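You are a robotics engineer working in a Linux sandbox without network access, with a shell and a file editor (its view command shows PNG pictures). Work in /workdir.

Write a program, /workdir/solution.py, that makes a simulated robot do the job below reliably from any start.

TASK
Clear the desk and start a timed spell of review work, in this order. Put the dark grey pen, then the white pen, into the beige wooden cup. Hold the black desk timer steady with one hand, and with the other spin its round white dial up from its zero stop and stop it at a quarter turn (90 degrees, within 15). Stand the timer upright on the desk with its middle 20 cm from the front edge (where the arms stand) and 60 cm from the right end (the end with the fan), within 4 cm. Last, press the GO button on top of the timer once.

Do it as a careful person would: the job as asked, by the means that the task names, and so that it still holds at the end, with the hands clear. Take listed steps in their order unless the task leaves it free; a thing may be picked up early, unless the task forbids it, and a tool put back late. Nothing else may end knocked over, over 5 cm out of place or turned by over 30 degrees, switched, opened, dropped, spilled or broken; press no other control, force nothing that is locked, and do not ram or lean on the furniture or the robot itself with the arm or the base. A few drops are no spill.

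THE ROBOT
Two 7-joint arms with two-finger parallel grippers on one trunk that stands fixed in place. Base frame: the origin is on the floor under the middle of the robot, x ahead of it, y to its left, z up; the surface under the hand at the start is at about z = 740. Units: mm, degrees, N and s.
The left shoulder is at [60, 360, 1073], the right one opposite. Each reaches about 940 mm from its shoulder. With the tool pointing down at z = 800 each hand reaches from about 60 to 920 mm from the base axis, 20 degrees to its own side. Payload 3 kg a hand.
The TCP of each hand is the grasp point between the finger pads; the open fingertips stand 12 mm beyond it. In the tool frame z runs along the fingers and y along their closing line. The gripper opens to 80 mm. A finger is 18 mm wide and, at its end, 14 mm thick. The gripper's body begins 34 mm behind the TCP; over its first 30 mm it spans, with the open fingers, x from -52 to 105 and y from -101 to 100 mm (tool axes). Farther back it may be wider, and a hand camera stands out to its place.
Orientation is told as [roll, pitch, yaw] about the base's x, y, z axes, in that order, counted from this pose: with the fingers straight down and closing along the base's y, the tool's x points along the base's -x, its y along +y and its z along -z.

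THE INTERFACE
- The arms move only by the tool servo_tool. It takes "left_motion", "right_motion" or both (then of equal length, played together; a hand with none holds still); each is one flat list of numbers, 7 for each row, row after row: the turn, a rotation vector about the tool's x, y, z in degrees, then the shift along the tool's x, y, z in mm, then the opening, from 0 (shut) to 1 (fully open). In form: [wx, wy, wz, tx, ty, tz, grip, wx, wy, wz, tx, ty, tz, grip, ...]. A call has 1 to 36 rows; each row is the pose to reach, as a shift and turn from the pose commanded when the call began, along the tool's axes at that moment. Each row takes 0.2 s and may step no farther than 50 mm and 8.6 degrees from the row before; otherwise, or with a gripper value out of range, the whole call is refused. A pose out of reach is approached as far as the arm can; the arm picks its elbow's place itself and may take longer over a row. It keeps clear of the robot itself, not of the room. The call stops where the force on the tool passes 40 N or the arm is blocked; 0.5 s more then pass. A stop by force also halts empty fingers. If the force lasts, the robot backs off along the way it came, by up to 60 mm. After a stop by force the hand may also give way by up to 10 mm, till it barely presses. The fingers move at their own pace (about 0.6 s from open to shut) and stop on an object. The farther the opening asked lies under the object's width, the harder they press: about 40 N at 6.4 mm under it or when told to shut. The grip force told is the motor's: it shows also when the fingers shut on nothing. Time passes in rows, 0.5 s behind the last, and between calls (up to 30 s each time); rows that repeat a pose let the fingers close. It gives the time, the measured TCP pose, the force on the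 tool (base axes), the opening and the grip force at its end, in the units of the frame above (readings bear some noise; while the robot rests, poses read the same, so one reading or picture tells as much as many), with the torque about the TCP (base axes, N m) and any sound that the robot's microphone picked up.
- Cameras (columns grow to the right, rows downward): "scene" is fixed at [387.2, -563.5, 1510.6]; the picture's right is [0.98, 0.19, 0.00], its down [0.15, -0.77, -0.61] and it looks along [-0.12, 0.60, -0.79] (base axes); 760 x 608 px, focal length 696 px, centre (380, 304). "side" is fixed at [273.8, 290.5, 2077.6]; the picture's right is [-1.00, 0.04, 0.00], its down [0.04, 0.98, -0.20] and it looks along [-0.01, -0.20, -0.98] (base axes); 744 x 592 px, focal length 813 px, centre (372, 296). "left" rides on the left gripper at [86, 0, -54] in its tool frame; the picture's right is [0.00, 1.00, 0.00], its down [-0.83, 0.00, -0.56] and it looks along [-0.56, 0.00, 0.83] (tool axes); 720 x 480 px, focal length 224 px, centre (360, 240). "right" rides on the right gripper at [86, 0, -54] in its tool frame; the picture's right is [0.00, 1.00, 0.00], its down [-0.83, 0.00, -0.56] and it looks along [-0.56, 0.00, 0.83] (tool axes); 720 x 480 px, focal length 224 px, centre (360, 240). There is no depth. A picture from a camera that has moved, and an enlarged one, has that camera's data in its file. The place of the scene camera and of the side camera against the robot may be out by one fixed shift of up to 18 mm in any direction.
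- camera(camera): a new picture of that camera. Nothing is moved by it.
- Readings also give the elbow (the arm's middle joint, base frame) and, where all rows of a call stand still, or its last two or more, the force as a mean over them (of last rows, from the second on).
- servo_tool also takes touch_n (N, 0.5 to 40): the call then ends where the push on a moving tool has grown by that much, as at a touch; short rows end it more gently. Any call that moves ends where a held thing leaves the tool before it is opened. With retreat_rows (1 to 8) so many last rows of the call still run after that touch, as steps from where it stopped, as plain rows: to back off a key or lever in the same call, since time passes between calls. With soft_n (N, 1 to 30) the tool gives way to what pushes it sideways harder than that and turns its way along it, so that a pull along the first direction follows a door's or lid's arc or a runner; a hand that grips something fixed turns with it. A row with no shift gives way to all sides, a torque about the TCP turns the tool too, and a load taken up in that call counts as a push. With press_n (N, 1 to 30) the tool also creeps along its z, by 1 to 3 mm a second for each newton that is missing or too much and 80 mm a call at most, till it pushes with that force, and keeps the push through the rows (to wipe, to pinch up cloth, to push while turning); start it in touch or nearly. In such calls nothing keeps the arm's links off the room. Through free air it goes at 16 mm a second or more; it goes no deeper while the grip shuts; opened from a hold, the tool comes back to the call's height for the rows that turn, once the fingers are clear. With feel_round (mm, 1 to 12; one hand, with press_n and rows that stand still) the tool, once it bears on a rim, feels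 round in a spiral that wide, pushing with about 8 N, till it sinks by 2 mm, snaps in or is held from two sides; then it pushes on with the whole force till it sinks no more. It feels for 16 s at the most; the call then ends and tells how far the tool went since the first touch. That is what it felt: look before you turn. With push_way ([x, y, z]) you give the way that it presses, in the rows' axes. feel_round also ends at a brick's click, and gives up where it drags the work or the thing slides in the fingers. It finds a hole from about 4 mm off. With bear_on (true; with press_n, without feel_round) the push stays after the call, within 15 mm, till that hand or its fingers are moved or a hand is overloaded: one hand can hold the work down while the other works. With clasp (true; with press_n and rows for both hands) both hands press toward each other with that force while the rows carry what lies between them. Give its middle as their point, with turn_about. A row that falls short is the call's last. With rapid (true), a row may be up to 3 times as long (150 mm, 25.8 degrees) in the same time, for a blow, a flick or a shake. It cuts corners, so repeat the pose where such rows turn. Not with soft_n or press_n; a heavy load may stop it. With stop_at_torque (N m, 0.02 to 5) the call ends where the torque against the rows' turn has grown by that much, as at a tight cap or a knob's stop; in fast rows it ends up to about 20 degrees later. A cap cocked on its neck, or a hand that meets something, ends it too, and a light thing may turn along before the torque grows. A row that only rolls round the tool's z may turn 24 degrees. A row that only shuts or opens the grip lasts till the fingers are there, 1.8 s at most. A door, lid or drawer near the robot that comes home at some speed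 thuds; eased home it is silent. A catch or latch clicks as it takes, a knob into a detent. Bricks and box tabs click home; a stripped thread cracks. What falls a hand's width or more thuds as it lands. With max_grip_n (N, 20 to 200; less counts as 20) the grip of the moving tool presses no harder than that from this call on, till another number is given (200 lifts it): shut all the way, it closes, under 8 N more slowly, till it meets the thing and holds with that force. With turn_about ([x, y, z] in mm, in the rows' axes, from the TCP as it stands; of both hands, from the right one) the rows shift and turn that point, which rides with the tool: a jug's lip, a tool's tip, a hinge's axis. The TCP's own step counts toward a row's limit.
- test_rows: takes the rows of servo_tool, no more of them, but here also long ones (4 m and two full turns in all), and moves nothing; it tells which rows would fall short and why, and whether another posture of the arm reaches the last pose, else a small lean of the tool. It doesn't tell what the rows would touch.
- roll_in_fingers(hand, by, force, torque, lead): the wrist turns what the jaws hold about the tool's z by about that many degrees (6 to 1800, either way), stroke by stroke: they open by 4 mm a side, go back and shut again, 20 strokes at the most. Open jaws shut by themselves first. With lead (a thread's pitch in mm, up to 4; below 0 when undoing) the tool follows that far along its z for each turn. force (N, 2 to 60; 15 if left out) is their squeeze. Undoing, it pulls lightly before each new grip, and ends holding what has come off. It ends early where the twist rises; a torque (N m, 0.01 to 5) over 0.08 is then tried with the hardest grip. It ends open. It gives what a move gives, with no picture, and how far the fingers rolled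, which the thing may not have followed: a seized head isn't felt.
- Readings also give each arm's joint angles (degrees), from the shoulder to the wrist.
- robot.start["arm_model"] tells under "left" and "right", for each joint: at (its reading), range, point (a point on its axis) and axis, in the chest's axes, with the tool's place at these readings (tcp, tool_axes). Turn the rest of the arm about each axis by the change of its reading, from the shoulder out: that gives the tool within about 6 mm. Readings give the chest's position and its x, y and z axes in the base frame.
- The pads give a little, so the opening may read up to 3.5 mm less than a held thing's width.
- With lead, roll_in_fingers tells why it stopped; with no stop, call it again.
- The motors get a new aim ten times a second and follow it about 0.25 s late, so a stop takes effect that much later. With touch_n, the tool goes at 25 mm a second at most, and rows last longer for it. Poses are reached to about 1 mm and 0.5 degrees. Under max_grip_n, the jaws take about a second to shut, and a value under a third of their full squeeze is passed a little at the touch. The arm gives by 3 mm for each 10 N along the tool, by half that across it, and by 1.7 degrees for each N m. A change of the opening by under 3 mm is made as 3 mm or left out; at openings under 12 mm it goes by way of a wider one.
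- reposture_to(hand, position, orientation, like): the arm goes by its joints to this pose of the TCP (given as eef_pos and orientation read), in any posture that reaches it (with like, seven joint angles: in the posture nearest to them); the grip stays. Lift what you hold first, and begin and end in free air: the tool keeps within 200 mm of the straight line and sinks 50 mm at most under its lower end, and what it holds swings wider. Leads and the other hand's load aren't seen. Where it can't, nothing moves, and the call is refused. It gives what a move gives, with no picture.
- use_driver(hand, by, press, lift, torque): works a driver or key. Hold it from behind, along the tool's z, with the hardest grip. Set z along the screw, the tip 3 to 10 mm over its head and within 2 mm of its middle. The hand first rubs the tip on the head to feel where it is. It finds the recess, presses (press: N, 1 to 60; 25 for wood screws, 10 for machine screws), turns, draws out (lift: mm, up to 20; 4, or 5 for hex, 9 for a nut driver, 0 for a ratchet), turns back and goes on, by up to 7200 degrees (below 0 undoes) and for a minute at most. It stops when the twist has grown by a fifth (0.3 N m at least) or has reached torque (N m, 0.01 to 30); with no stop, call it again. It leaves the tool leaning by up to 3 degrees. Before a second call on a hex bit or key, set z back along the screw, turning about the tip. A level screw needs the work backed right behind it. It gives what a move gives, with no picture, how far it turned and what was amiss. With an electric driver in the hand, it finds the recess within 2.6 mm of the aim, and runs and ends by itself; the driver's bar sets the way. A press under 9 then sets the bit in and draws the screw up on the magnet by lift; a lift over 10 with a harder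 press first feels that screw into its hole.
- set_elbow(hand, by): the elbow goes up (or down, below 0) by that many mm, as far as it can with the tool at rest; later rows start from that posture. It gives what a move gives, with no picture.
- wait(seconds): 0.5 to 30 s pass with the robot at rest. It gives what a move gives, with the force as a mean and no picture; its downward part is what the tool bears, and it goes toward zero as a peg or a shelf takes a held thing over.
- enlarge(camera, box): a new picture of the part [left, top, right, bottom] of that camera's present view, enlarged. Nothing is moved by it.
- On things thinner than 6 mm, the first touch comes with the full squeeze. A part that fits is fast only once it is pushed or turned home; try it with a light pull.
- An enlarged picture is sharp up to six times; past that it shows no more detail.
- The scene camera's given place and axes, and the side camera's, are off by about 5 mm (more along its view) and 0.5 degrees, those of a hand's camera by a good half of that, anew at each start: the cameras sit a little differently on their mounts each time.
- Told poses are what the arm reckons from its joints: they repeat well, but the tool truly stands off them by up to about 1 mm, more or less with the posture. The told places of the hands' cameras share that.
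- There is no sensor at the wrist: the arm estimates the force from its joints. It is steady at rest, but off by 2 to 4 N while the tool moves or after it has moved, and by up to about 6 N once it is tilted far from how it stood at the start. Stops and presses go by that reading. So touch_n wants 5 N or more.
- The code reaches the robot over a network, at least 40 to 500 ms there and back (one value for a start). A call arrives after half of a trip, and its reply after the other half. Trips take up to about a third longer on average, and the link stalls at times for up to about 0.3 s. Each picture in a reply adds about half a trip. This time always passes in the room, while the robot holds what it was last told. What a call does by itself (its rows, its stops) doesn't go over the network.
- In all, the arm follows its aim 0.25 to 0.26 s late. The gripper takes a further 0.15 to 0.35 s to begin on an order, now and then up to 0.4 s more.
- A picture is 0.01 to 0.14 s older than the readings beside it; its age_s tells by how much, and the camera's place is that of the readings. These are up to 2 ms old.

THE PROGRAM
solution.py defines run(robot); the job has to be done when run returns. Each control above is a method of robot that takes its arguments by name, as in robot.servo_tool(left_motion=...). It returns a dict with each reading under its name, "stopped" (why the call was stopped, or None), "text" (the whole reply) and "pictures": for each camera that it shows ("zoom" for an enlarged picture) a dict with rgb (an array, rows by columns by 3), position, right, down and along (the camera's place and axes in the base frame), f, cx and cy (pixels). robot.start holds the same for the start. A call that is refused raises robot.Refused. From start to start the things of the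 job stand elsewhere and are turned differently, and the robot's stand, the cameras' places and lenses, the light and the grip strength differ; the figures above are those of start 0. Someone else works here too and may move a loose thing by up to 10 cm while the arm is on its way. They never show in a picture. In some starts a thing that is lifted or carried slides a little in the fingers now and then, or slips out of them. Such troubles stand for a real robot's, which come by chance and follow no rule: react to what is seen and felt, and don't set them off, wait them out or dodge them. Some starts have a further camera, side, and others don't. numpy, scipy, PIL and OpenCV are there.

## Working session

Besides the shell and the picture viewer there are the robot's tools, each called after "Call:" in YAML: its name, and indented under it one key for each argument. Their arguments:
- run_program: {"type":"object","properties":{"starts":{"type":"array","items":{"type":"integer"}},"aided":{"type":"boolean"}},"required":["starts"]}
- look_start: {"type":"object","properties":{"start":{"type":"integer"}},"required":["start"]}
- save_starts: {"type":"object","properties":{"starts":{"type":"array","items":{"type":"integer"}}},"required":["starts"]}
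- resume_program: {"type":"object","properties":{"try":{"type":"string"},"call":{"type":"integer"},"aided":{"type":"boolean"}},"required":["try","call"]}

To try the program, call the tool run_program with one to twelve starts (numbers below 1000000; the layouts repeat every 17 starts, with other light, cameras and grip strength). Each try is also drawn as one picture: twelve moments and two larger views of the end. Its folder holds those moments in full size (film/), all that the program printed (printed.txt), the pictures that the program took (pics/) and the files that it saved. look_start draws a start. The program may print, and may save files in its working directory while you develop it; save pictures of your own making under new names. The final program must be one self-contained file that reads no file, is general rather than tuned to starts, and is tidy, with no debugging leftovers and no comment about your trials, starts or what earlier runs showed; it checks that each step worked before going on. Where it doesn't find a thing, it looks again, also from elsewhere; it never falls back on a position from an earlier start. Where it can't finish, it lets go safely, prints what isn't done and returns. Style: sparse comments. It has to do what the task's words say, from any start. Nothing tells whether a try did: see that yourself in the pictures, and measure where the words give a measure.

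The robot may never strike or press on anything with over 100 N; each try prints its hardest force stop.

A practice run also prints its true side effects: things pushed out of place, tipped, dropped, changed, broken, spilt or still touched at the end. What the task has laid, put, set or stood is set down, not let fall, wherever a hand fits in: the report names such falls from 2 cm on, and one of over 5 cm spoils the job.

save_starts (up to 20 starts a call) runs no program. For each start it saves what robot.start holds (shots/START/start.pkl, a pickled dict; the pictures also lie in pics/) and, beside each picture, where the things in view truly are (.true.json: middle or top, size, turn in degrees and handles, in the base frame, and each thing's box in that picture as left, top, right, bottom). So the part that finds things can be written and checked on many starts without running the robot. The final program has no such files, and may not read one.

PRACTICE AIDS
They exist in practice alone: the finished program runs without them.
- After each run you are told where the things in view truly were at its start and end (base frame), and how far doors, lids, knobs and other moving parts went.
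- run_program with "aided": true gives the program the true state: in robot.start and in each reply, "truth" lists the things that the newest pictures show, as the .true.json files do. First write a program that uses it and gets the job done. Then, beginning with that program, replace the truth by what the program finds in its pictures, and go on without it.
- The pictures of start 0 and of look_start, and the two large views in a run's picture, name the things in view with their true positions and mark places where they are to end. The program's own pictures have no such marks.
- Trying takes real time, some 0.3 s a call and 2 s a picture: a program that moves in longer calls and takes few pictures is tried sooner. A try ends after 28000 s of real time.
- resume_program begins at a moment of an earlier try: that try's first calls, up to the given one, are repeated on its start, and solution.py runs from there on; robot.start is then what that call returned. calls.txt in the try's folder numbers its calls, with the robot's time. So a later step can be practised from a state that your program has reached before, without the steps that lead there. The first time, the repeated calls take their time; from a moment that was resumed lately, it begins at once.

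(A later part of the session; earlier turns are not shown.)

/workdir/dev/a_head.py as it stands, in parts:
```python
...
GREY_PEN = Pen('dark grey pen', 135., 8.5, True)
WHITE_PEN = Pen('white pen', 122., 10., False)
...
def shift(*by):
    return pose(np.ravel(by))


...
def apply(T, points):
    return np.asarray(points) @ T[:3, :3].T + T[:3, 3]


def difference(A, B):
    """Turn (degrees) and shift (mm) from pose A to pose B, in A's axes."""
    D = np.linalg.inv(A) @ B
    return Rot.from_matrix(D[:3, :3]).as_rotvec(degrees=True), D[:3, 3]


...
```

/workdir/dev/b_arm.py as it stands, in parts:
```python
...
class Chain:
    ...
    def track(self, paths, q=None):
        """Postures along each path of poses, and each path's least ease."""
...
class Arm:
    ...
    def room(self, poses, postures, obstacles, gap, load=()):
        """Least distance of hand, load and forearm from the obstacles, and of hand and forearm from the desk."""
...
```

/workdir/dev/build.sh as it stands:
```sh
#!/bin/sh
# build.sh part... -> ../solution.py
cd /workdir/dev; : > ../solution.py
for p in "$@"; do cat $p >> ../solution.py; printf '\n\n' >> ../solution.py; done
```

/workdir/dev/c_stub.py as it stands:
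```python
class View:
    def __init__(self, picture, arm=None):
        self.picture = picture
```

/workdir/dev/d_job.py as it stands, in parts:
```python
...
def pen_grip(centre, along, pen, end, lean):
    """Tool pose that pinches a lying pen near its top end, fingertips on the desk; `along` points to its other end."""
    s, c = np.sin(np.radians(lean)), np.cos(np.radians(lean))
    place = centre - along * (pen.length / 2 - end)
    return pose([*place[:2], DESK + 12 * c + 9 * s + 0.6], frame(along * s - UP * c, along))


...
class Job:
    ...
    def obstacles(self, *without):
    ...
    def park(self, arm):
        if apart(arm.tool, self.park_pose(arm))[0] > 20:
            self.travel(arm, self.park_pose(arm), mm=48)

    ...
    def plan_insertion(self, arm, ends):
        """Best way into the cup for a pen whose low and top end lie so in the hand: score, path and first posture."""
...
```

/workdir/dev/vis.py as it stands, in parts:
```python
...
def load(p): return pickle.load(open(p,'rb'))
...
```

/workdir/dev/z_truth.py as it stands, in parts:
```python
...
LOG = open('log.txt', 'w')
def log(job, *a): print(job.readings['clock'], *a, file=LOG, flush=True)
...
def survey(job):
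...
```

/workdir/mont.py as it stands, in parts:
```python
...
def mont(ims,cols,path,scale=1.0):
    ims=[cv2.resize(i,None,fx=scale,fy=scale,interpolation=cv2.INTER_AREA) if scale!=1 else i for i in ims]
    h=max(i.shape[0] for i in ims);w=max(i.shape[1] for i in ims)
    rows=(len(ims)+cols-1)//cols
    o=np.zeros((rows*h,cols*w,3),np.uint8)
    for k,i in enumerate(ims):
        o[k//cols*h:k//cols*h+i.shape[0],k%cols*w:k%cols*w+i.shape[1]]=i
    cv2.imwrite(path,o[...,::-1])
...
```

Call:
run_program:
  starts: [9,10,11,22,25]
  aided: true

```text
start 9: the program ran to its end; ended at 351 s after 163 calls; force stops 0; side effects: none; picture: runs/010_start9/film.png
truly, at the start (base frame, mm): pen middle [408.0, 218.0, 744.0], turned 13.0 degrees; wooden pen cup middle [363.0, -58.0, 782.0], turned 114.0 degrees; pen middle [342.0, -226.0, 745.0], turned -121.0 degrees; desk timer middle [438.0, 319.0, 782.0], turned -129.0 degrees; timer dial middle [434.0, 358.0, 784.0], turned to 0.0 degrees (shut 0.0, open 300.0); desk front strip top [420.0, 250.0, 740.0], turned -90.0 degrees; timer start button middle [419.0, 296.0, 823.0], slid to -0.0 (shut 0.0, open 2.0)
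truly, at the end (base frame, mm): pen middle [350.0, -47.0, 811.0], turned -42.0 degrees; wooden pen cup middle [363.0, -58.0, 782.0], turned 114.0 degrees; pen middle [342.0, -226.0, 745.0], turned -121.0 degrees; desk timer middle [491.0, -51.0, 782.0], turned 20.0 degrees; timer dial middle [474.0, -87.0, 784.0], turned to 90.0 degrees (shut 0.0, open 300.0); desk front strip top [420.0, 250.0, 740.0], turned -90.0 degrees; timer start button middle [519.0, -40.0, 823.0], slid to -0.0 (shut 0.0, open 2.0)
truly, parts that move: timer dial turns from 0 (shut) to 300 (open) degrees: 0 at the start, 0 to 90.1 on the way, 90 at the end; timer start button slides from 0 (shut) to 2 (open) mm: -0 at the start, -0 to 1.3 on the way, -0 at the end; mouse back button slides from 0 (shut) to 1 (open) mm: -0 at the start, -0 to -0 on the way, -0 at the end; right arrow key slides from 0 (shut) to 1 (open) mm: -0 at the start, -0 to -0 on the way, -0 at the end; mouse forward button slides from 0 (shut) to 1 (open) mm: -0 at the start, -0 to -0 on the way, -0 at the end; right shift key slides from 0 (shut) to 1 (open) mm: -0 at the start, -0 to -0 on the way, -0 at the end; up arrow key slides from 0 (shut) to 1 (open) mm: -0 at the start, -0 to -0 on the way, -0 at the end; left mouse button slides from 0 (shut) to 1 (open) mm: -0 at the start, -0 to -0 on the way, -0 at the end
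89.2 put_in_cup the left arm did not get through: the arm fell short
128.7 put_in_cup the left arm did not get through: the arm fell short
170.0 put_in_cup the left arm did not get through: the arm fell short
209.6 put_in_cup the left arm did not get through: the arm fell short
True False True

start 10: the program ran to its end; ended at 279 s after 171 calls; force stops 0; side effects: none; picture: runs/010_start10/film.png
truly, at the start (base frame, mm): pen middle [399.0, 495.0, 744.0], turned 14.0 degrees; wooden pen cup middle [348.0, -134.0, 782.0], turned 43.0 degrees; pen middle [424.0, -272.0, 745.0], turned 116.0 degrees; desk timer middle [544.0, 12.0, 782.0], turned -173.0 degrees; timer dial middle [568.0, 43.0, 784.0], turned to 0.0 degrees (shut 0.0, open 300.0); desk front strip top [420.0, 250.0, 740.0], turned -90.0 degrees; timer start button middle [514.0, 8.0, 823.0], slid to -0.0 (shut 0.0, open 2.0); rubber stamp middle [670.0, -380.0, 779.0], turned -85.0 degrees; down arrow key middle [722.0, 281.0, 746.0], slid to -0.0 (shut 0.0, open 1.0); right arrow key middle [724.0, 260.0, 746.0], slid to -0.0 (shut 0.0, open 1.0); note sheet middle [702.0, 369.0, 749.0], its own corners [[685.0, 261.0, 743.0], [803.0, 326.0, 752.0], [719.0, 477.0, 752.0], [602.0, 411.0, 741.0]], 100% lying open; booklet middle [693.0, 382.0, 747.0], its own corners [[689.0, 256.0, 743.0], [696.0, 260.0, 745.0], [584.0, 438.0, 740.0], [578.0, 434.0, 740.0]], 52% lying open; up arrow key middle [741.0, 283.0, 747.0], slid to -0.0 (shut 0.0, open 1.0); right shift key middle [743.0, 261.0, 747.0], slid to -0.0 (shut 0.0, open 1.0); mouse back button middle [766.0, 179.0, 767.0], slid to -0.0 (shut 0.0, open 1.0); enter key middle [762.0, 268.0, 748.0], slid to -0.0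 (shut 0.0, open 1.0)
truly, at the end (base frame, mm): pen middle [339.0, -136.0, 804.0], turned -159.0 degrees; wooden pen cup middle [348.0, -134.0, 782.0], turned 43.0 degrees; pen middle [351.0, -137.0, 806.0], turned -42.0 degrees; desk timer middle [489.0, -50.0, 782.0], turned 40.0 degrees; timer dial middle [486.0, -90.0, 784.0], turned to 89.7 degrees (shut 0.0, open 300.0); desk front strip top [420.0, 250.0, 740.0], turned -90.0 degrees; timer start button middle [513.0, -31.0, 823.0], slid to -0.0 (shut 0.0, open 2.0)
truly, parts that move: timer dial turns from 0 (shut) to 300 (open) degrees: 0 at the start, 0 to 89.7 on the way, 89.7 at the end; timer start button slides from 0 (shut) to 2 (open) mm: -0 at the start, -0 to 1.3 on the way, -0 at the end; down arrow key slides from 0 (shut) to 1 (open) mm: -0 at the start, -0 to -0 on the way, -0 at the end; right arrow key slides from 0 (shut) to 1 (open) mm: -0 at the start, -0 to -0 on the way, -0 at the end; up arrow key slides from 0 (shut) to 1 (open) mm: -0 at the start, -0 to -0 on the way, -0 at the end; right shift key slides from 0 (shut) to 1 (open) mm: -0 at the start, -0 to -0 on the way, -0 at the end; mouse back button slides from 0 (shut) to 1 (open) mm: -0 at the start, -0 to -0 on the way, -0 at the end; enter key slides from 0 (shut) to 1 (open) mm: -0 at the start, -0 to -0 on the way, -0 at the end
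206.1 tend_timer timer moved [-59.   7.   0.]
True True True

start 11: the program ran to its end; ended at 254 s after 155 calls; force stops 1, the hardest at 40 N; side effects: none; picture: runs/010_start11/film.png
truly, at the start (base frame, mm): pen middle [401.0, 333.0, 744.0], turned -133.0 degrees; wooden pen cup middle [357.0, -344.0, 782.0], turned -119.0 degrees; pen middle [325.0, -96.0, 745.0], turned -78.0 degrees; desk timer middle [423.0, 127.0, 782.0], turned 64.0 degrees; timer dial middle [436.0, 89.0, 784.0], turned to 0.0 degrees (shut 0.0, open 300.0); desk front strip top [370.0, 250.0, 740.0], turned -90.0 degrees; timer start button middle [436.0, 154.0, 823.0], slid to -0.0 (shut 0.0, open 2.0); note sheet middle [652.0, 369.0, 749.0], its own corners [[635.0, 261.0, 743.0], [753.0, 326.0, 752.0], [669.0, 477.0, 752.0], [552.0, 411.0, 741.0]], 100% lying open; booklet middle [643.0, 382.0, 747.0], its own corners [[639.0, 256.0, 743.0], [646.0, 260.0, 745.0], [534.0, 438.0, 740.0], [528.0, 434.0, 740.0]], 52% lying open; down arrow key middle [672.0, 281.0, 746.0], slid to -0.0 (shut 0.0, open 1.0); right arrow key middle [674.0, 260.0, 746.0], slid to -0.0 (shut 0.0, open 1.0); up arrow key middle [691.0, 283.0, 747.0], slid to -0.0 (shut 0.0, open 1.0); right shift key middle [693.0, 261.0, 747.0], slid to -0.0 (shut 0.0, open 1.0); quote key middle [709.0, 294.0, 748.0], slid to -0.0 (shut 0.0, open 1.0); enter key middle [712.0, 268.0, 748.0], slid to -0.0 (shut 0.0, open 1.0); left bracket key middle [728.0, 300.0, 749.0], slid to -0.0 (shut 0.0, open 1.0)
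truly, at the end (base frame, mm): pen middle [343.0, -354.0, 811.0], turned 38.0 degrees; wooden pen cup middle [357.0, -344.0, 782.0], turned -119.0 degrees; pen middle [352.0, -338.0, 802.0], turned -38.0 degrees; desk timer middle [440.0, -50.0, 782.0], turned 40.0 degrees; timer dial middle [437.0, -90.0, 784.0], turned to 90.2 degrees (shut 0.0, open 300.0); desk front strip top [370.0, 250.0, 740.0], turned -90.0 degrees; timer start button middle [463.0, -31.0, 823.0], slid to -0.0 (shut 0.0, open 2.0)
truly, parts that move: timer dial turns from 0 (shut) to 300 (open) degrees: 0 at the start, 0 to 90.2 on the way, 90.2 at the end; timer start button slides from 0 (shut) to 2 (open) mm: -0 at the start, -0 to 1.4 on the way, -0 at the end; down arrow key slides from 0 (shut) to 1 (open) mm: -0 at the start, -0 to -0 on the way, -0 at the end; right arrow key slides from 0 (shut) to 1 (open) mm: -0 at the start, -0 to -0 on the way, -0 at the end; up arrow key slides from 0 (shut) to 1 (open) mm: -0 at the start, -0 to -0 on the way, -0 at the end; right shift key slides from 0 (shut) to 1 (open) mm: -0 at the start, -0 to -0 on the way, -0 at the end; quote key slides from 0 (shut) to 1 (open) mm: -0 at the start, -0 to -0 on the way, -0 at the end; enter key slides from 0 (shut) to 1 (open) mm: -0 at the start, -0 to -0 on the way, -0 at the end
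23.1 put_in_cup it slipped out of the fingers
True True True

start 22: the program ran to its end; ended at 230 s after 129 calls; force stops 0; side effects: none; picture: runs/010_start22/film.png
truly, at the start (base frame, mm): pen middle [547.0, 253.0, 744.0], turned 109.0 degrees; wooden pen cup middle [446.0, -281.0, 782.0], turned -171.0 degrees; pen middle [385.0, 31.0, 745.0], turned -139.0 degrees; desk timer middle [509.0, 81.0, 782.0], turned -43.0 degrees; timer dial middle [469.0, 79.0, 784.0], turned to 0.0 degrees (shut 0.0, open 300.0); desk front strip top [420.0, 250.0, 740.0], turned -90.0 degrees; timer start button middle [531.0, 61.0, 823.0], slid to -0.0 (shut 0.0, open 2.0); rubber stamp middle [670.0, -380.0, 779.0], turned -85.0 degrees; right arrow key middle [724.0, 260.0, 746.0], slid to -0.0 (shut 0.0, open 1.0); right shift key middle [743.0, 261.0, 747.0], slid to -0.0 (shut 0.0, open 1.0); up arrow key middle [741.0, 283.0, 747.0], slid to -0.0 (shut 0.0, open 1.0); enter key middle [762.0, 268.0, 748.0], slid to -0.0 (shut 0.0, open 1.0); quote key middle [759.0, 294.0, 748.0], slid to -0.0 (shut 0.0, open 1.0); note sheet middle [702.0, 369.0, 749.0], its own corners [[685.0, 261.0, 743.0], [803.0, 326.0, 752.0], [719.0, 477.0, 752.0], [602.0, 411.0, 741.0]], 100% lying open; right bracket key middle [779.0, 281.0, 749.0], slid to -0.0 (shut 0.0, open 1.0); hash key middle [781.0, 263.0, 749.0], slid to -0.0 (shut 0.0, open 1.0)
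truly, at the end (base frame, mm): pen middle [443.0, -290.0, 804.0], turned -116.0 degrees; wooden pen cup middle [446.0, -281.0, 782.0], turned -171.0 degrees; pen middle [433.0, -282.0, 801.0], turned -107.0 degrees; desk timer middle [490.0, -50.0, 782.0], turned 40.0 degrees; timer dial middle [487.0, -90.0, 784.0], turned to 89.7 degrees (shut 0.0, open 300.0); desk front strip top [420.0, 250.0, 740.0], turned -90.0 degrees; timer start button middle [513.0, -31.0, 823.0], slid to -0.0 (shut 0.0, open 2.0)
truly, parts that move: timer dial turns from 0 (shut) to 300 (open) degrees: 0 at the start, 0 to 89.7 on the way, 89.7 at the end; timer start button slides from 0 (shut) to 2 (open) mm: -0 at the start, -0 to 1.4 on the way, -0 at the end; right arrow key slides from 0 (shut) to 1 (open) mm: -0 at the start, -0 to -0 on the way, -0 at the end; right shift key slides from 0 (shut) to 1 (open) mm: -0 at the start, -0 to -0 on the way, -0 at the end; up arrow key slides from 0 (shut) to 1 (open) mm: -0 at the start, -0 to -0 on the way, -0 at the end; enter key slides from 0 (shut) to 1 (open) mm: -0 at the start, -0 to -0 on the way, -0 at the end; quote key slides from 0 (shut) to 1 (open) mm: -0 at the start, -0 to -0 on the way, -0 at the end; right bracket key slides from 0 (shut) to 1 (open) mm: -0 at the start, -0 to -0 on the way, -0 at the end
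True True True

start 25: the program ran to its end; ended at 137 s after 117 calls; force stops 0; side effects: none; picture: runs/010_start25/film.png
truly, at the start (base frame, mm): pen middle [418.0, 339.0, 744.0], turned -170.0 degrees; wooden pen cup middle [429.0, -288.0, 782.0], turned -165.0 degrees; pen middle [349.0, 25.0, 745.0], turned 100.0 degrees; desk timer middle [375.0, -127.0, 782.0], turned 80.0 degrees; timer dial middle [398.0, -159.0, 784.0], turned to 0.0 degrees (shut 0.0, open 300.0); desk front strip top [370.0, 250.0, 740.0], turned -90.0 degrees; timer start button middle [380.0, -97.0, 823.0], slid to -0.0 (shut 0.0, open 2.0); left mouse button middle [755.0, 160.0, 771.0], slid to -0.0 (shut 0.0, open 1.0); rubber stamp middle [620.0, -380.0, 779.0], turned -85.0 degrees; computer mouse middle [725.0, 156.0, 758.0], turned -77.0 degrees; right arrow key middle [674.0, 260.0, 746.0], slid to -0.0 (shut 0.0, open 1.0); right mouse button middle [760.0, 139.0, 763.0], slid to -0.0 (shut 0.0, open 1.0); right shift key middle [693.0, 262.0, 747.0], slid to -0.0 (shut 0.0, open 1.0); down arrow key middle [672.0, 281.0, 746.0], slid to -0.0 (shut 0.0, open 1.0); up arrow key middle [691.0, 283.0, 747.0], slid to -0.0 (shut 0.0, open 1.0); enter key middle [712.0, 268.0, 748.0], slid to -0.0 (shut 0.0, open 1.0)
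truly, at the end (base frame, mm): pen middle [422.0, -304.0, 811.0], turned 63.0 degrees; wooden pen cup middle [429.0, -288.0, 782.0], turned -165.0 degrees; pen middle [305.0, -11.0, 745.0], turned 100.0 degrees; desk timer middle [375.0, -127.0, 782.0], turned 80.0 degrees; timer dial middle [398.0, -159.0, 784.0], turned to 0.0 degrees (shut 0.0, open 300.0); desk front strip top [370.0, 250.0, 740.0], turned -90.0 degrees; timer start button middle [380.0, -97.0, 823.0], slid to -0.0 (shut 0.0, open 2.0); mouse back button middle [716.0, 179.0, 767.0], slid to -0.0 (shut 0.0, open 1.0); right arrow key middle [674.0, 260.0, 746.0], slid to -0.0 (shut 0.0, open 1.0); computer mouse middle [725.0, 156.0, 758.0], turned -77.0 degrees
truly, parts that move: timer dial turns from 0 (shut) to 300 (open) degrees: 0 at the start, 0 to 0 on the way, 0 at the end; timer start button slides from 0 (shut) to 2 (open) mm: -0 at the start, -0 to -0 on the way, -0 at the end; left mouse button slides from 0 (shut) to 1 (open) mm: -0 at the start, -0 to -0 on the way, -0 at the end; right arrow key slides from 0 (shut) to 1 (open) mm: -0 at the start, -0 to -0 on the way, -0 at the end; right mouse button slides from 0 (shut) to 1 (open) mm: -0 at the start, -0 to -0 on the way, -0 at the end; right shift key slides from 0 (shut) to 1 (open) mm: -0 at the start, -0 to -0 on the way, -0 at the end; down arrow key slides from 0 (shut) to 1 (open) mm: -0 at the start, -0 to -0 on the way, -0 at the end; up arrow key slides from 0 (shut) to 1 (open) mm: -0 at the start, -0 to -0 on the way, -0 at the end
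71.3 put_in_cup pen moved [-33. -27.   0.]
79.8 put_in_cup it found no way there; nothing moved
85.9 put_in_cup it found no way there; nothing moved
92.0 put_in_cup it found no way there; nothing moved
97.8 tend_timer it found no way there; nothing moved
103.8 tend_timer it found no way there; nothing moved
109.7 tend_timer it found no way there; nothing moved
115.6 tend_timer it found no way there; nothing moved
121.5 tend_timer it found no way there; nothing moved
127.5 tend_timer it found no way there; nothing moved
133.4 tend_timer it found no way there; nothing moved
True False False
```

```bash
cd /workdir; cat > lg.sh <<'E'
#!/bin/sh
# lg.sh run pattern
grep -v "STOP.*touch_n" $1/log.txt | grep -E "$2" | sed 's/array//g; s/  */ /g; s/\. / /g; s/\[ /[/g' | cut -c1-${3:-200}
E
sh lg.sh runs/010_start9 "." | sed -n 6,16p; echo; sh lg.sh runs/010_start11 "STOP|TROU|REPO|in cup"; echo; sh lg.sh runs/010_start25 "STOP|TROU|REPO|in cup" | head -6; echo; sh lg.sh runs/010_start10 "timer|REPO"; sh lg.sh runs/010_start22 "REPO|STOP"
```

```text
37.0 heldpen right [-0.2 0.1 0.4] 74 82 7.1 [31 -8 0 140 44 71 -132.]
40.9 heldpen right [-0.4 0.7 -0.5] 74 82 7.1 [31 -1 0 141 46 66 -138.]
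57.8 in cup [[6.0, -6.0, 9.0], [-32.0, 28.0, 133.0]] [746.0, 876.0]
65.9 survey timer [438 319 740.3] up [-0 -0 1.] front [-0.8 0.6 -0 ] dial 0.0 cup [363 -58 740.] [([342., -226., 745.])]
70.3 REPOSTURE right [250.3 -640.8 1140.2] [250 -640 1140.] [-10 -51 -35 144 -27 82 -30.] [-56 -40 -0 145 -0 75 -56.]
79.5 REPOSTURE left [351.2 -237 859.1] [324 -256 825.5] [45 53 35 77 -46 85 -25.] [74 52 -2 76 -21 75 -39.]
89.2 TROUBLE put_in_cup the left arm did not get through: the arm fell short [([324 , -255.9, 965.6]), ([249.6, -640.9, 1140.2])] [27.5, 79.9]
98.8 REPOSTURE left [319.3 300.7 1150.1] [320 300 1150.] [-88 88 141 146 -43 113 70.] [13 -55 0 152 -0 83 13.]
108.8 survey timer [438 319 740.3] up [-0 -0 1.] front [-0.8 0.6 -0 ] dial 0.0 cup [363 -58 740.] [([342., -226., 745.])]
118.7 REPOSTURE left [349.5 -236.9 860.4] [324 -256 825.5] [42 55 41 77 -51 88 -23.] [74 52 -2 76 -21 75 -39.]
128.7 TROUBLE put_in_cup the left arm did not get through: the arm fell short [([324.3, -255.9, 965.3]), ([250.6, -640 , 1138.3])] [27.9, 79.9]

8.1 REPOSTURE right [250.1 -639.7 1140 ] [250 -640 1140.] [-7 -52 -36 144 -28 84 -28.] [-56 -40 0 145 0 75 -56.]
23.1 STOP left [429.5 363.4 856.7] [1.4, -1.8, -2.1] {} stopped in row 7 (left hand): the held thing left the tool; the comman [-3 6 -5 146 24 54 21.]
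23.1 TROUBLE put_in_cup it slipped out of the fingers [([429.5, 363.4, 856.7]), ([249.7, -640.1, 1139.6])] [0.0, 80.0]
73.5 in cup [[6.0, 5.0, 8.0], [-34.0, -25.0, 134.0]] [746.0, 877.0]
87.4 REPOSTURE left [249.5 639.7 1139.4] [250 640 1140.] [-12 -50 -33 144 -25 82 -31.] [-56 -40 -0 145 0 75 -56.]
127.8 REPOSTURE right [249.6 -639.8 1140.5] [250 -640 1140.] [-157 77 133 140 -48 105 -6.] [-56 -40 0 145 0 75 -56.]
142.7 in cup [[18.0, -12.0, 9.0], [-28.0, 24.0, 115.0]] [746.0, 858.0]
218.2 REPOSTURE right [319.9 -380.5 1149.9] [320 -380 1150.] [-45 -65 26 151 24 91 -33.] [-4 -56 0 153 0 84 -4.]
224.8 REPOSTURE left [248.6 639.8 1140.6] [250 640 1140.] [-13 -50 -33 144 -25 82 -31.] [-56 -40 -0 145 0 75 -56.]
246.7 REPOSTURE left [319.8 299.9 1149.6] [320 300 1150.] [-34 -67 30 150 27 93 -20.] [13 -55 0 152 0 83 13.]

7.5 REPOSTURE right [248.8 -640.1 1140.6] [250 -640 1140.] [-15 -48 -32 144 -23 81 -33.] [-56 -40 -0 145 0 75 -56.]
49.5 in cup [[5.0, 7.0, 9.0], [-19.0, -39.0, 133.0]] [746.0, 876.0]
62.4 REPOSTURE left [250.2 640.7 1138.8] [250 640 1140.] [-1 -56 -40 143 -32 86 -24.] [-56 -40 0 145 0 75 -56.]
71.3 TROUBLE put_in_cup pen moved [-33 -27 0.] [([250.1, 639.9, 1140.2]), ([342.3, 59.2, 824.2])] [80.0, 27.8]
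78.9 REPOSTURE left [328 321.6 1148.5] [320 300 1150.] [-36 -64 29 150 26 91 -22.] [13 -55 0 152 0 83 13.]
79.8 TROUBLE put_in_cup it found no way there; nothing moved [([328.2, 321.9, 1148.9]), ([342 , 58.8, 960.3])] [80.0, 47.7]

4.7 survey timer [544 12 740.3] up [-0 -0 1.] front [-0.1 1 -0 ] dial 0.0 cup [348 -134 740.] [([399., 495., 744.]), ([424., -272., 745.])]
7.4 REPOSTURE right [249.1 -640 1141 ] [250 -640 1140.] [-10 -51 -35 144 -26 83 -30.] [-56 -40 0 145 -0 75 -56.]
57.6 survey timer [544 12 740.3] up [-0 -0 1.] front [-0.1 1 -0 ] dial 0.0 cup [348 -134 740.] [([424., -272., 745.])]
112.5 REPOSTURE right [320.3 -379.8 1149.9] [320 -380 1150.] [-68 -78 36 149 36 103 -50.] [-4 -56 0 153 -0 84 -4.]
116.9 survey timer [544 12 740.3] up [-0 -0 1.] front [-0.1 1 -0 ] dial 0.0 cup [348 -134 740.] []
133.9 heldtimer left [509.1 7.6 799.8] [0 0.3 0 ] [-0.5 -0.2 0.7] 44.9 [33 29 3 126 -55 18 -86.]
144.6 heldtimer left [523.9 88.5 812 ] [0.4 0.5 0.3] [-0.3 0.7 0.2] 44.9 [9 31 11 120 51 52 -29.]
183.0 heldtimer left [525.5 -50.4 820.7] [0.1 0.2 0.2] [-0.7 0.4 -0.3] 44.9 [39 40 -1 96 15 60 29.]
185.4 heldtimer left [525.9 -50.3 800.2] [0.1 0.2 0.1] [-0.1 0.4 0.2] 44.9 [39 42 -1 96 15 59 28.]
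194.8 survey timer [491 -50 740.3] up [-0 -0 1.] front [0 -1 -0.] dial 89.7 cup [348 -134 740.] []
197.8 REPOSTURE left [248.1 640.6 1140.7] [250 640 1140.] [5 -61 -43 142 -36 90 -19.] [-56 -40 -0 145 -0 75 -56.]
206.1 TROUBLE tend_timer timer moved [-59 7 0.] [([249.9, 640.1, 1139.8]), ([519.8, -107 , 878 ])] [79.9, 79.9]
212.9 REPOSTURE left [320.9 300.4 1150.2] [320 300 1150.] [-33 -66 30 150 27 92 -19.] [13 -55 0 152 -0 83 13.]
219.5 survey timer [412 -41 740.3] up [-0 -0 1.] front [0 -1 -0.] dial 89.7 cup [348 -134 740.] []
233.4 heldtimer left [447.7 -39.7 801.2] [0.2 0.1 0.1] [-0.8 0.3 -0.8] 44.9 [28 34 15 114 8 48 38.]
236.5 heldtimer left [516.4 -27.3 819.5] [-0.1 0.1 0.1] [-0.7 -0.1 -1.1] 44.9 [26 33 11 112 20 42 60.]
238.8 heldtimer left [516.8 -27.4 801.3] [-0.1 0.1 0.1] [-0.9 0.2 -0.9] 44.9 [26 36 11 111 20 41 59.]
247.3 survey timer [489 -50 740.3] up [-0 -0 1.] front [0.6 -0.8 -0 ] dial 89.7 cup [348 -134 740.] []
250.3 REPOSTURE left [249.8 640.4 1139.4] [250 640 1140.] [-2 -55 -39 143 -31 86 -25.] [-56 -40 -0 145 -0 75 -56.]
271.9 REPOSTURE left [320 300.2 1149.9] [320 300 1150.] [-34 -66 30 150 27 93 -19.] [13 -55 0 152 -0 83 13.]
278.9 survey timer [489 -50 740.3] up [-0 -0 1.] front [0.6 -0.8 -0 ] dial 89.7 cup [348 -134 740.] []
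8.5 REPOSTURE right [249.8 -640.5 1139.4] [250 -640 1140.] [-8 -52 -36 144 -27 83 -29.] [-56 -40 -0 145 -0 75 -56.]
115.6 REPOSTURE left [320.1 300.5 1149.8] [320 300 1150.] [-35 -67 30 150 28 93 -20.] [13 -55 0 152 -0 83 13.]
200.0 REPOSTURE left [251.2 640.8 1139.9] [250 640 1140.] [0 -57 -41 143 -33 87 -23.] [-56 -40 0 145 -0 75 -56.]
221.4 REPOSTURE left [319.5 300.2 1150.1] [320 300 1150.] [-33 -66 30 150 27 93 -19.] [13 -55 0 152 -0 83 13.]
```

```bash
cd /workdir; ls runs/010_start9/film; python3 - <<'E'
import sys; sys.path.insert(0,'dev')
from vis import *; from mont import mont
import glob
fs=sorted(glob.glob('runs/010_start9/film/*'))
ims=[cv2.imread(f)[...,::-1] for f in fs[2:4]]
ims+= [load(f)['rgb'] for f in sorted(glob.glob('runs/010_start9/p0[12]*'))]
mont(ims,2,'v/a.png',0.9)
E
```

```text
00_0s.png
01_20s.png
02_49s.png
03_67s.png
04_85s.png
05_105s.png
06_138s.png
07_170s.png
08_202s.png
09_239s.png
10_302s.png
11_351s.png
```

View /workdir/v/a.png

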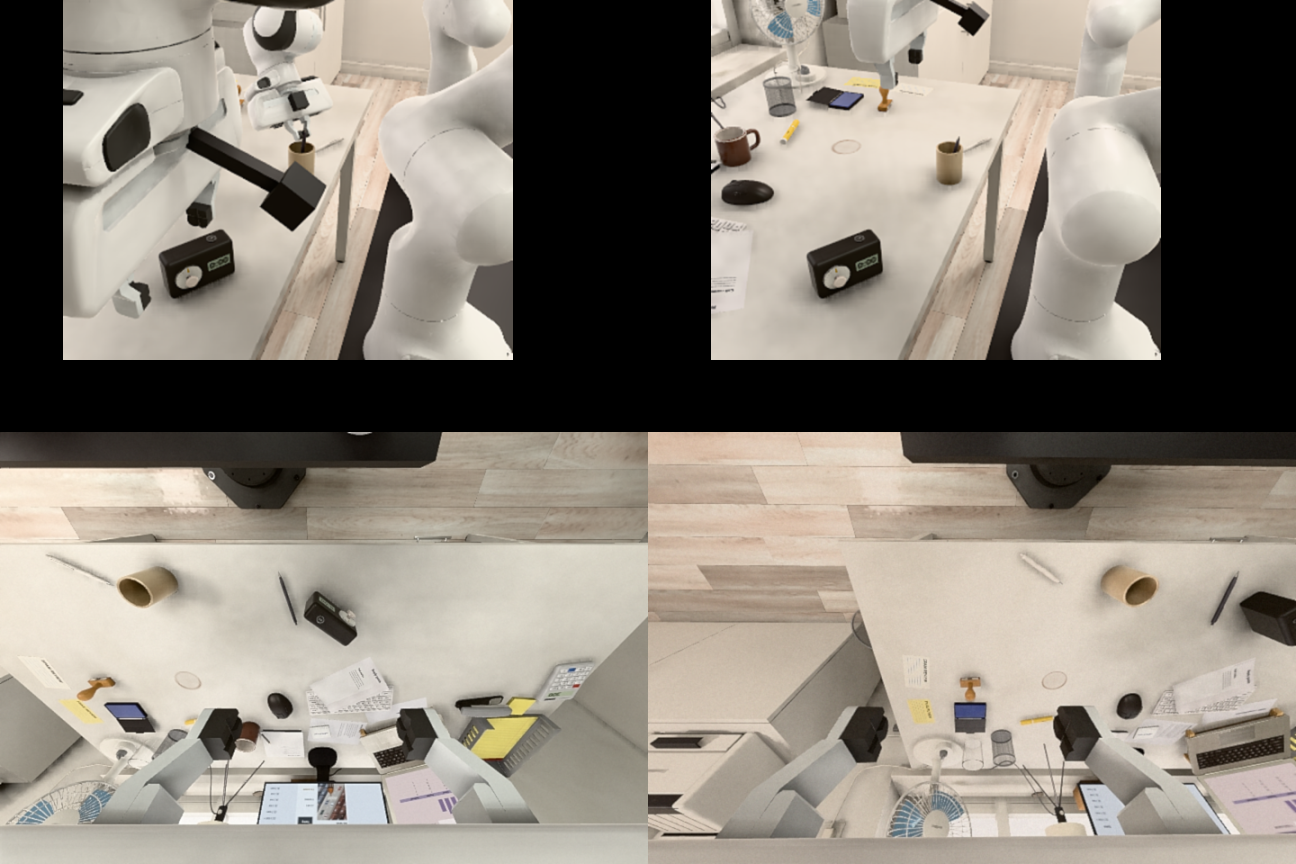

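```bash
cd /workdir/dev; cat > e6.py <<'E'
def run(robot):
    job = Job(robot); survey(job)
    job.in_cup[GREY_PEN] = np.array([[6.0, -6.0, 9.0], [-32.0, 28.0, 133.0]])
    centre, along = job.lying[WHITE_PEN]
    job.park(job.arms[1])
    for arm in job.arms:
      for way in (1, -1):
        for lean in (30, 5):
            G = pen_grip(centre, way * along, WHITE_PEN, 26, lean); T = shift(0, 0, 70) @ G
            q, ease = arm.chain.track([[T, G]])
            rows = [[*np.concatenate(difference(arm.tool, X)), 0.4] for X in (T, G)]
            r = robot.test_rows(**{arm.side + '_motion': np.ravel(rows).tolist()})
            ends = apply(np.linalg.inv(G), centre + np.outer([1, -1], way * along) * 61)
            print(arm.side, way, lean, q[0, -1].round(), ease.round(), round(arm.room([T, G], q[0], job.obstacles(), 28)), round(job.plan_insertion(arm, ends)[0], 1), r['text'][:400], file=LOG, flush=True)
    print({k: v for k, v in r.items() if k not in ('text', 'truth')}, file=LOG, flush=True)
    print(job.arms[0].chain.low, job.arms[0].chain.high, file=LOG, flush=True)
E
sh build.sh a_head.py b_arm.py c_stub.py d_job.py z_truth.py e6.py
```

```text
(no output)
```

Call:
run_program:
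  starts: [9]
  aided: true

```text
start 9: the program ran to its end; ended at 17 s after 16 calls; force stops 0; side effects: none; picture: runs/011_start9/film.png
truly, at the start (base frame, mm): pen middle [408.0, 218.0, 744.0], turned 13.0 degrees; wooden pen cup middle [363.0, -58.0, 782.0], turned 114.0 degrees; pen middle [342.0, -226.0, 745.0], turned -121.0 degrees; desk timer middle [438.0, 319.0, 782.0], turned -129.0 degrees; timer dial middle [434.0, 358.0, 784.0], turned to 0.0 degrees (shut 0.0, open 300.0); desk front strip top [420.0, 250.0, 740.0], turned -90.0 degrees; timer start button middle [419.0, 296.0, 823.0], slid to -0.0 (shut 0.0, open 2.0)
truly, at the end (base frame, mm): pen middle [408.0, 218.0, 744.0], turned 13.0 degrees; wooden pen cup middle [363.0, -58.0, 782.0], turned 114.0 degrees; pen middle [342.0, -226.0, 745.0], turned -121.0 degrees; desk timer middle [438.0, 319.0, 782.0], turned -129.0 degrees; timer dial middle [434.0, 358.0, 784.0], turned to 0.0 degrees (shut 0.0, open 300.0); desk front strip top [420.0, 250.0, 740.0], turned -90.0 degrees; timer start button middle [419.0, 296.0, 823.0], slid to -0.0 (shut 0.0, open 2.0)
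truly, parts that move: timer dial turns from 0 (shut) to 300 (open) degrees: 0 at the start, 0 to 0 on the way, 0 at the end; timer start button slides from 0 (shut) to 2 (open) mm: -0 at the start, -0 to -0 on the way, -0 at the end
```

```bash
cd /workdir; sh lg.sh runs/011_start9 . 520
```

```text
5.3 survey timer [438 319 740.3] up [-0 -0 1.] front [-0.8 0.6 -0 ] dial 0.0 cup [363 -58 740.] [([408., 218., 744.]), ([342., -226., 745.])]
8.8 REPOSTURE right [250.2 -640.4 1140.1] [250 -640 1140.] [9 -64 -44 142 -39 92 -17.] [-56 -40 -0 145 -0 75 -56.]
left 1 30 [53 42 8 110 58 25 64.] [34.] 0 40.3 every row is in reach
left 1 5 [76 44 -15 107 29 30 100.] [16.] 31 41.7 every row is in reach
left -1 30 [74 59 -2 72 -21 70 -37.] [31.] 28 40.3 left hand would fall short: row 1 (row 1: the arm would meet the other arm; short by 42.0 mm and 8.0 degrees; another posture of the arm reaches the last pose)
left -1 5 [68 49 -1 93 -5 41 -49.] [43.] 45 41.7 every row is in reach
right 1 30 [34 22 -1 145 -19 42 -9.] [26.] 0 40.3 every row is in reach
right 1 5 [30 18 -3 160 -15 6 -17.] [11.] 31 41.7 every row is in reach
right -1 30 [21 14 -2 163 136 28 4.] [4.] 28 40.3 right hand would fall short: row 1, 2 (row 1: joint 2, 4 at its end (1 is at the shoulder); short by 161.0 mm and 40.0 degrees; another posture of the arm reaches the last pose)
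right -1 5 [30 21 -21 170 -40 -17 -189.] [-1.] 45 41.7 right hand would fall short: row 1 (row 1: joint 2, 4 at its end (1 is at the shoulder); short by 187.0 mm and 44.0 degrees; another posture of the arm reaches the last pose)
{'stopped': None, 'right hand would fall short': 'row 1 (row 1: joint 2, 4 at its end (1 is at the shoulder); short by 187.0 mm and 44.0 degrees; another posture of the arm reaches the last pose)', 'pictures': {}}
[-164 -99 -164 6 -164 -33 -209.] [164 99 164 174 164 179 119.]
```

```bash
cd /workdir; grep STOP runs/010_start11/log.txt | sed 's/  */ /g' | cut -c1-170; grep -h "STOP.*touch" runs/009_start*/log.txt runs/010_start22/log.txt | sed 's/  */ /g' | cut -c1-110 | head -30
```

```text
19.0 STOP left [429.2 362.9 755.2] [0.2, -0.6, -0.5] {'touch_n': 5} stopped in row 8 (left hand): the force on the tool changed by as much [ -4. 24. -2. 142. 31. 42. 13.]
23.1 STOP left [429.5 363.4 856.7] [1.4, -1.8, -2.1] {} stopped in row 7 (left hand): the held thing left the tool; the comman [ -3. 6. -5. 146. 24. 54. 21.]
42.3 STOP left [463.3 392.4 755.3] [-0.2, -0.8, -1.4] {'touch_n': 5} stopped in row 9 (left hand): the force on the tool passed its limit a [ -4. 27. -5. 134. 26. 47. 12.
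99.1 STOP right [317.4 -62. 755.2] [-2.0, 1.4, 1.3] {'touch_n': 5} stopped in row 9 (right hand): the force on the tool changed by as muc [-72. -37. 135. 140. 12. 37. -50
210.1 STOP left [467.2 -27.6 800.3] [0.2, -1.1, -2.6] {'touch_n': 6} stopped in row 8 (left hand): the force on the tool changed by as much [ 15. 33. 25. 121. 12. 33. 67.
242.4 STOP right [463. -31.4 835.3] [-0.2, 1.3, 3.7] {'touch_n': 10} stopped in row 13 (right hand): the force on the tool changed by as mu [ 24. 20. 14. 133. -10. 28. 36
15.5 STOP left [532.9 291.7 755.6] [-0.8, 1.2, 1.2] {'touch_n': 5} stopped in row 8 (left hand): the force on 
69.7 STOP left [358.9 8. 755.2] [-0.3, -0.2, 0.0] {'touch_n': 5} stopped in row 9 (left hand): the force on th
28.8 STOP left [403.4 228.5 755.5] [-0.3, -0.6, 0.2] {'touch_n': 5} stopped in row 8 (left hand): the force on
81.2 STOP left [ 316. -309.7 756.1] [3.2, 1.3, 2.3] {'touch_n': 5} stopped in row 8 (left hand): the force on 
204.7 STOP left [489.7 -14.9 802.9] [0.2, 1.3, 0.5] {'touch_n': 6} stopped in row 15 (left hand): the force on
228.1 STOP right [489.4 -19.2 835.8] [-0.7, 0.2, 2.8] {'touch_n': 10} stopped in row 13 (right hand): the forc
14.4 STOP left [427. 277.2 755.1] [1.8, 0.1, 0.9] {'touch_n': 5} stopped in row 9 (left hand): the force on th
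66.0 STOP right [ 385.7 -271.8 755.2] [0.2, -2.2, 1.4] {'touch_n': 5} stopped in row 8 (right hand): the force
168.9 STOP left [526.2 -49.9 803.8] [-0.1, 2.6, -2.5] {'touch_n': 6} stopped in row 15 (left hand): the force 
191.7 STOP right [521.7 -48.9 835.3] [0.3, -2.1, 0.9] {'touch_n': 10} stopped in row 12 (right hand): the forc
17.2 STOP left [458.7 346.3 754.9] [1.0, 0.1, 2.5] {'touch_n': 5} stopped in row 8 (left hand): the force on t
53.6 STOP right [ 496.6 -318.6 754.7] [0.9, -0.6, -2.6] {'touch_n': 5} stopped in row 8 (right hand): the forc
127.3 STOP right [343.2 59.9 754.5] [0.2, -0.6, -1.0] {'touch_n': 5} stopped in row 8 (right hand): the force 
319.9 STOP left [472.2 -38.6 803.7] [0.1, -0.4, 0.7] {'touch_n': 6} stopped in row 15 (left hand): the force o
350.0 STOP right [469.1 -39.3 835.2] [0.6, 1.2, -0.9] {'touch_n': 10} stopped in row 13 (right hand): the forc
21.4 STOP left [533.5 292.1 755.2] [-0.6, -0.1, 0.8] {'touch_n': 5} stopped in row 9 (left hand): the force on
78.0 STOP left [358.9 8.1 755.1] [-1.8, -0.9, -0.4] {'touch_n': 5} stopped in row 8 (left hand): the force on 
187.6 STOP left [516.1 -27.9 800.7] [0.9, 0.5, -1.4] {'touch_n': 6} stopped in row 8 (left hand): the force on
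217.0 STOP right [513.3 -29.5 835.2] [-2.3, 1.8, 0.7] {'touch_n': 10} stopped in row 13 (right hand): the forc
```

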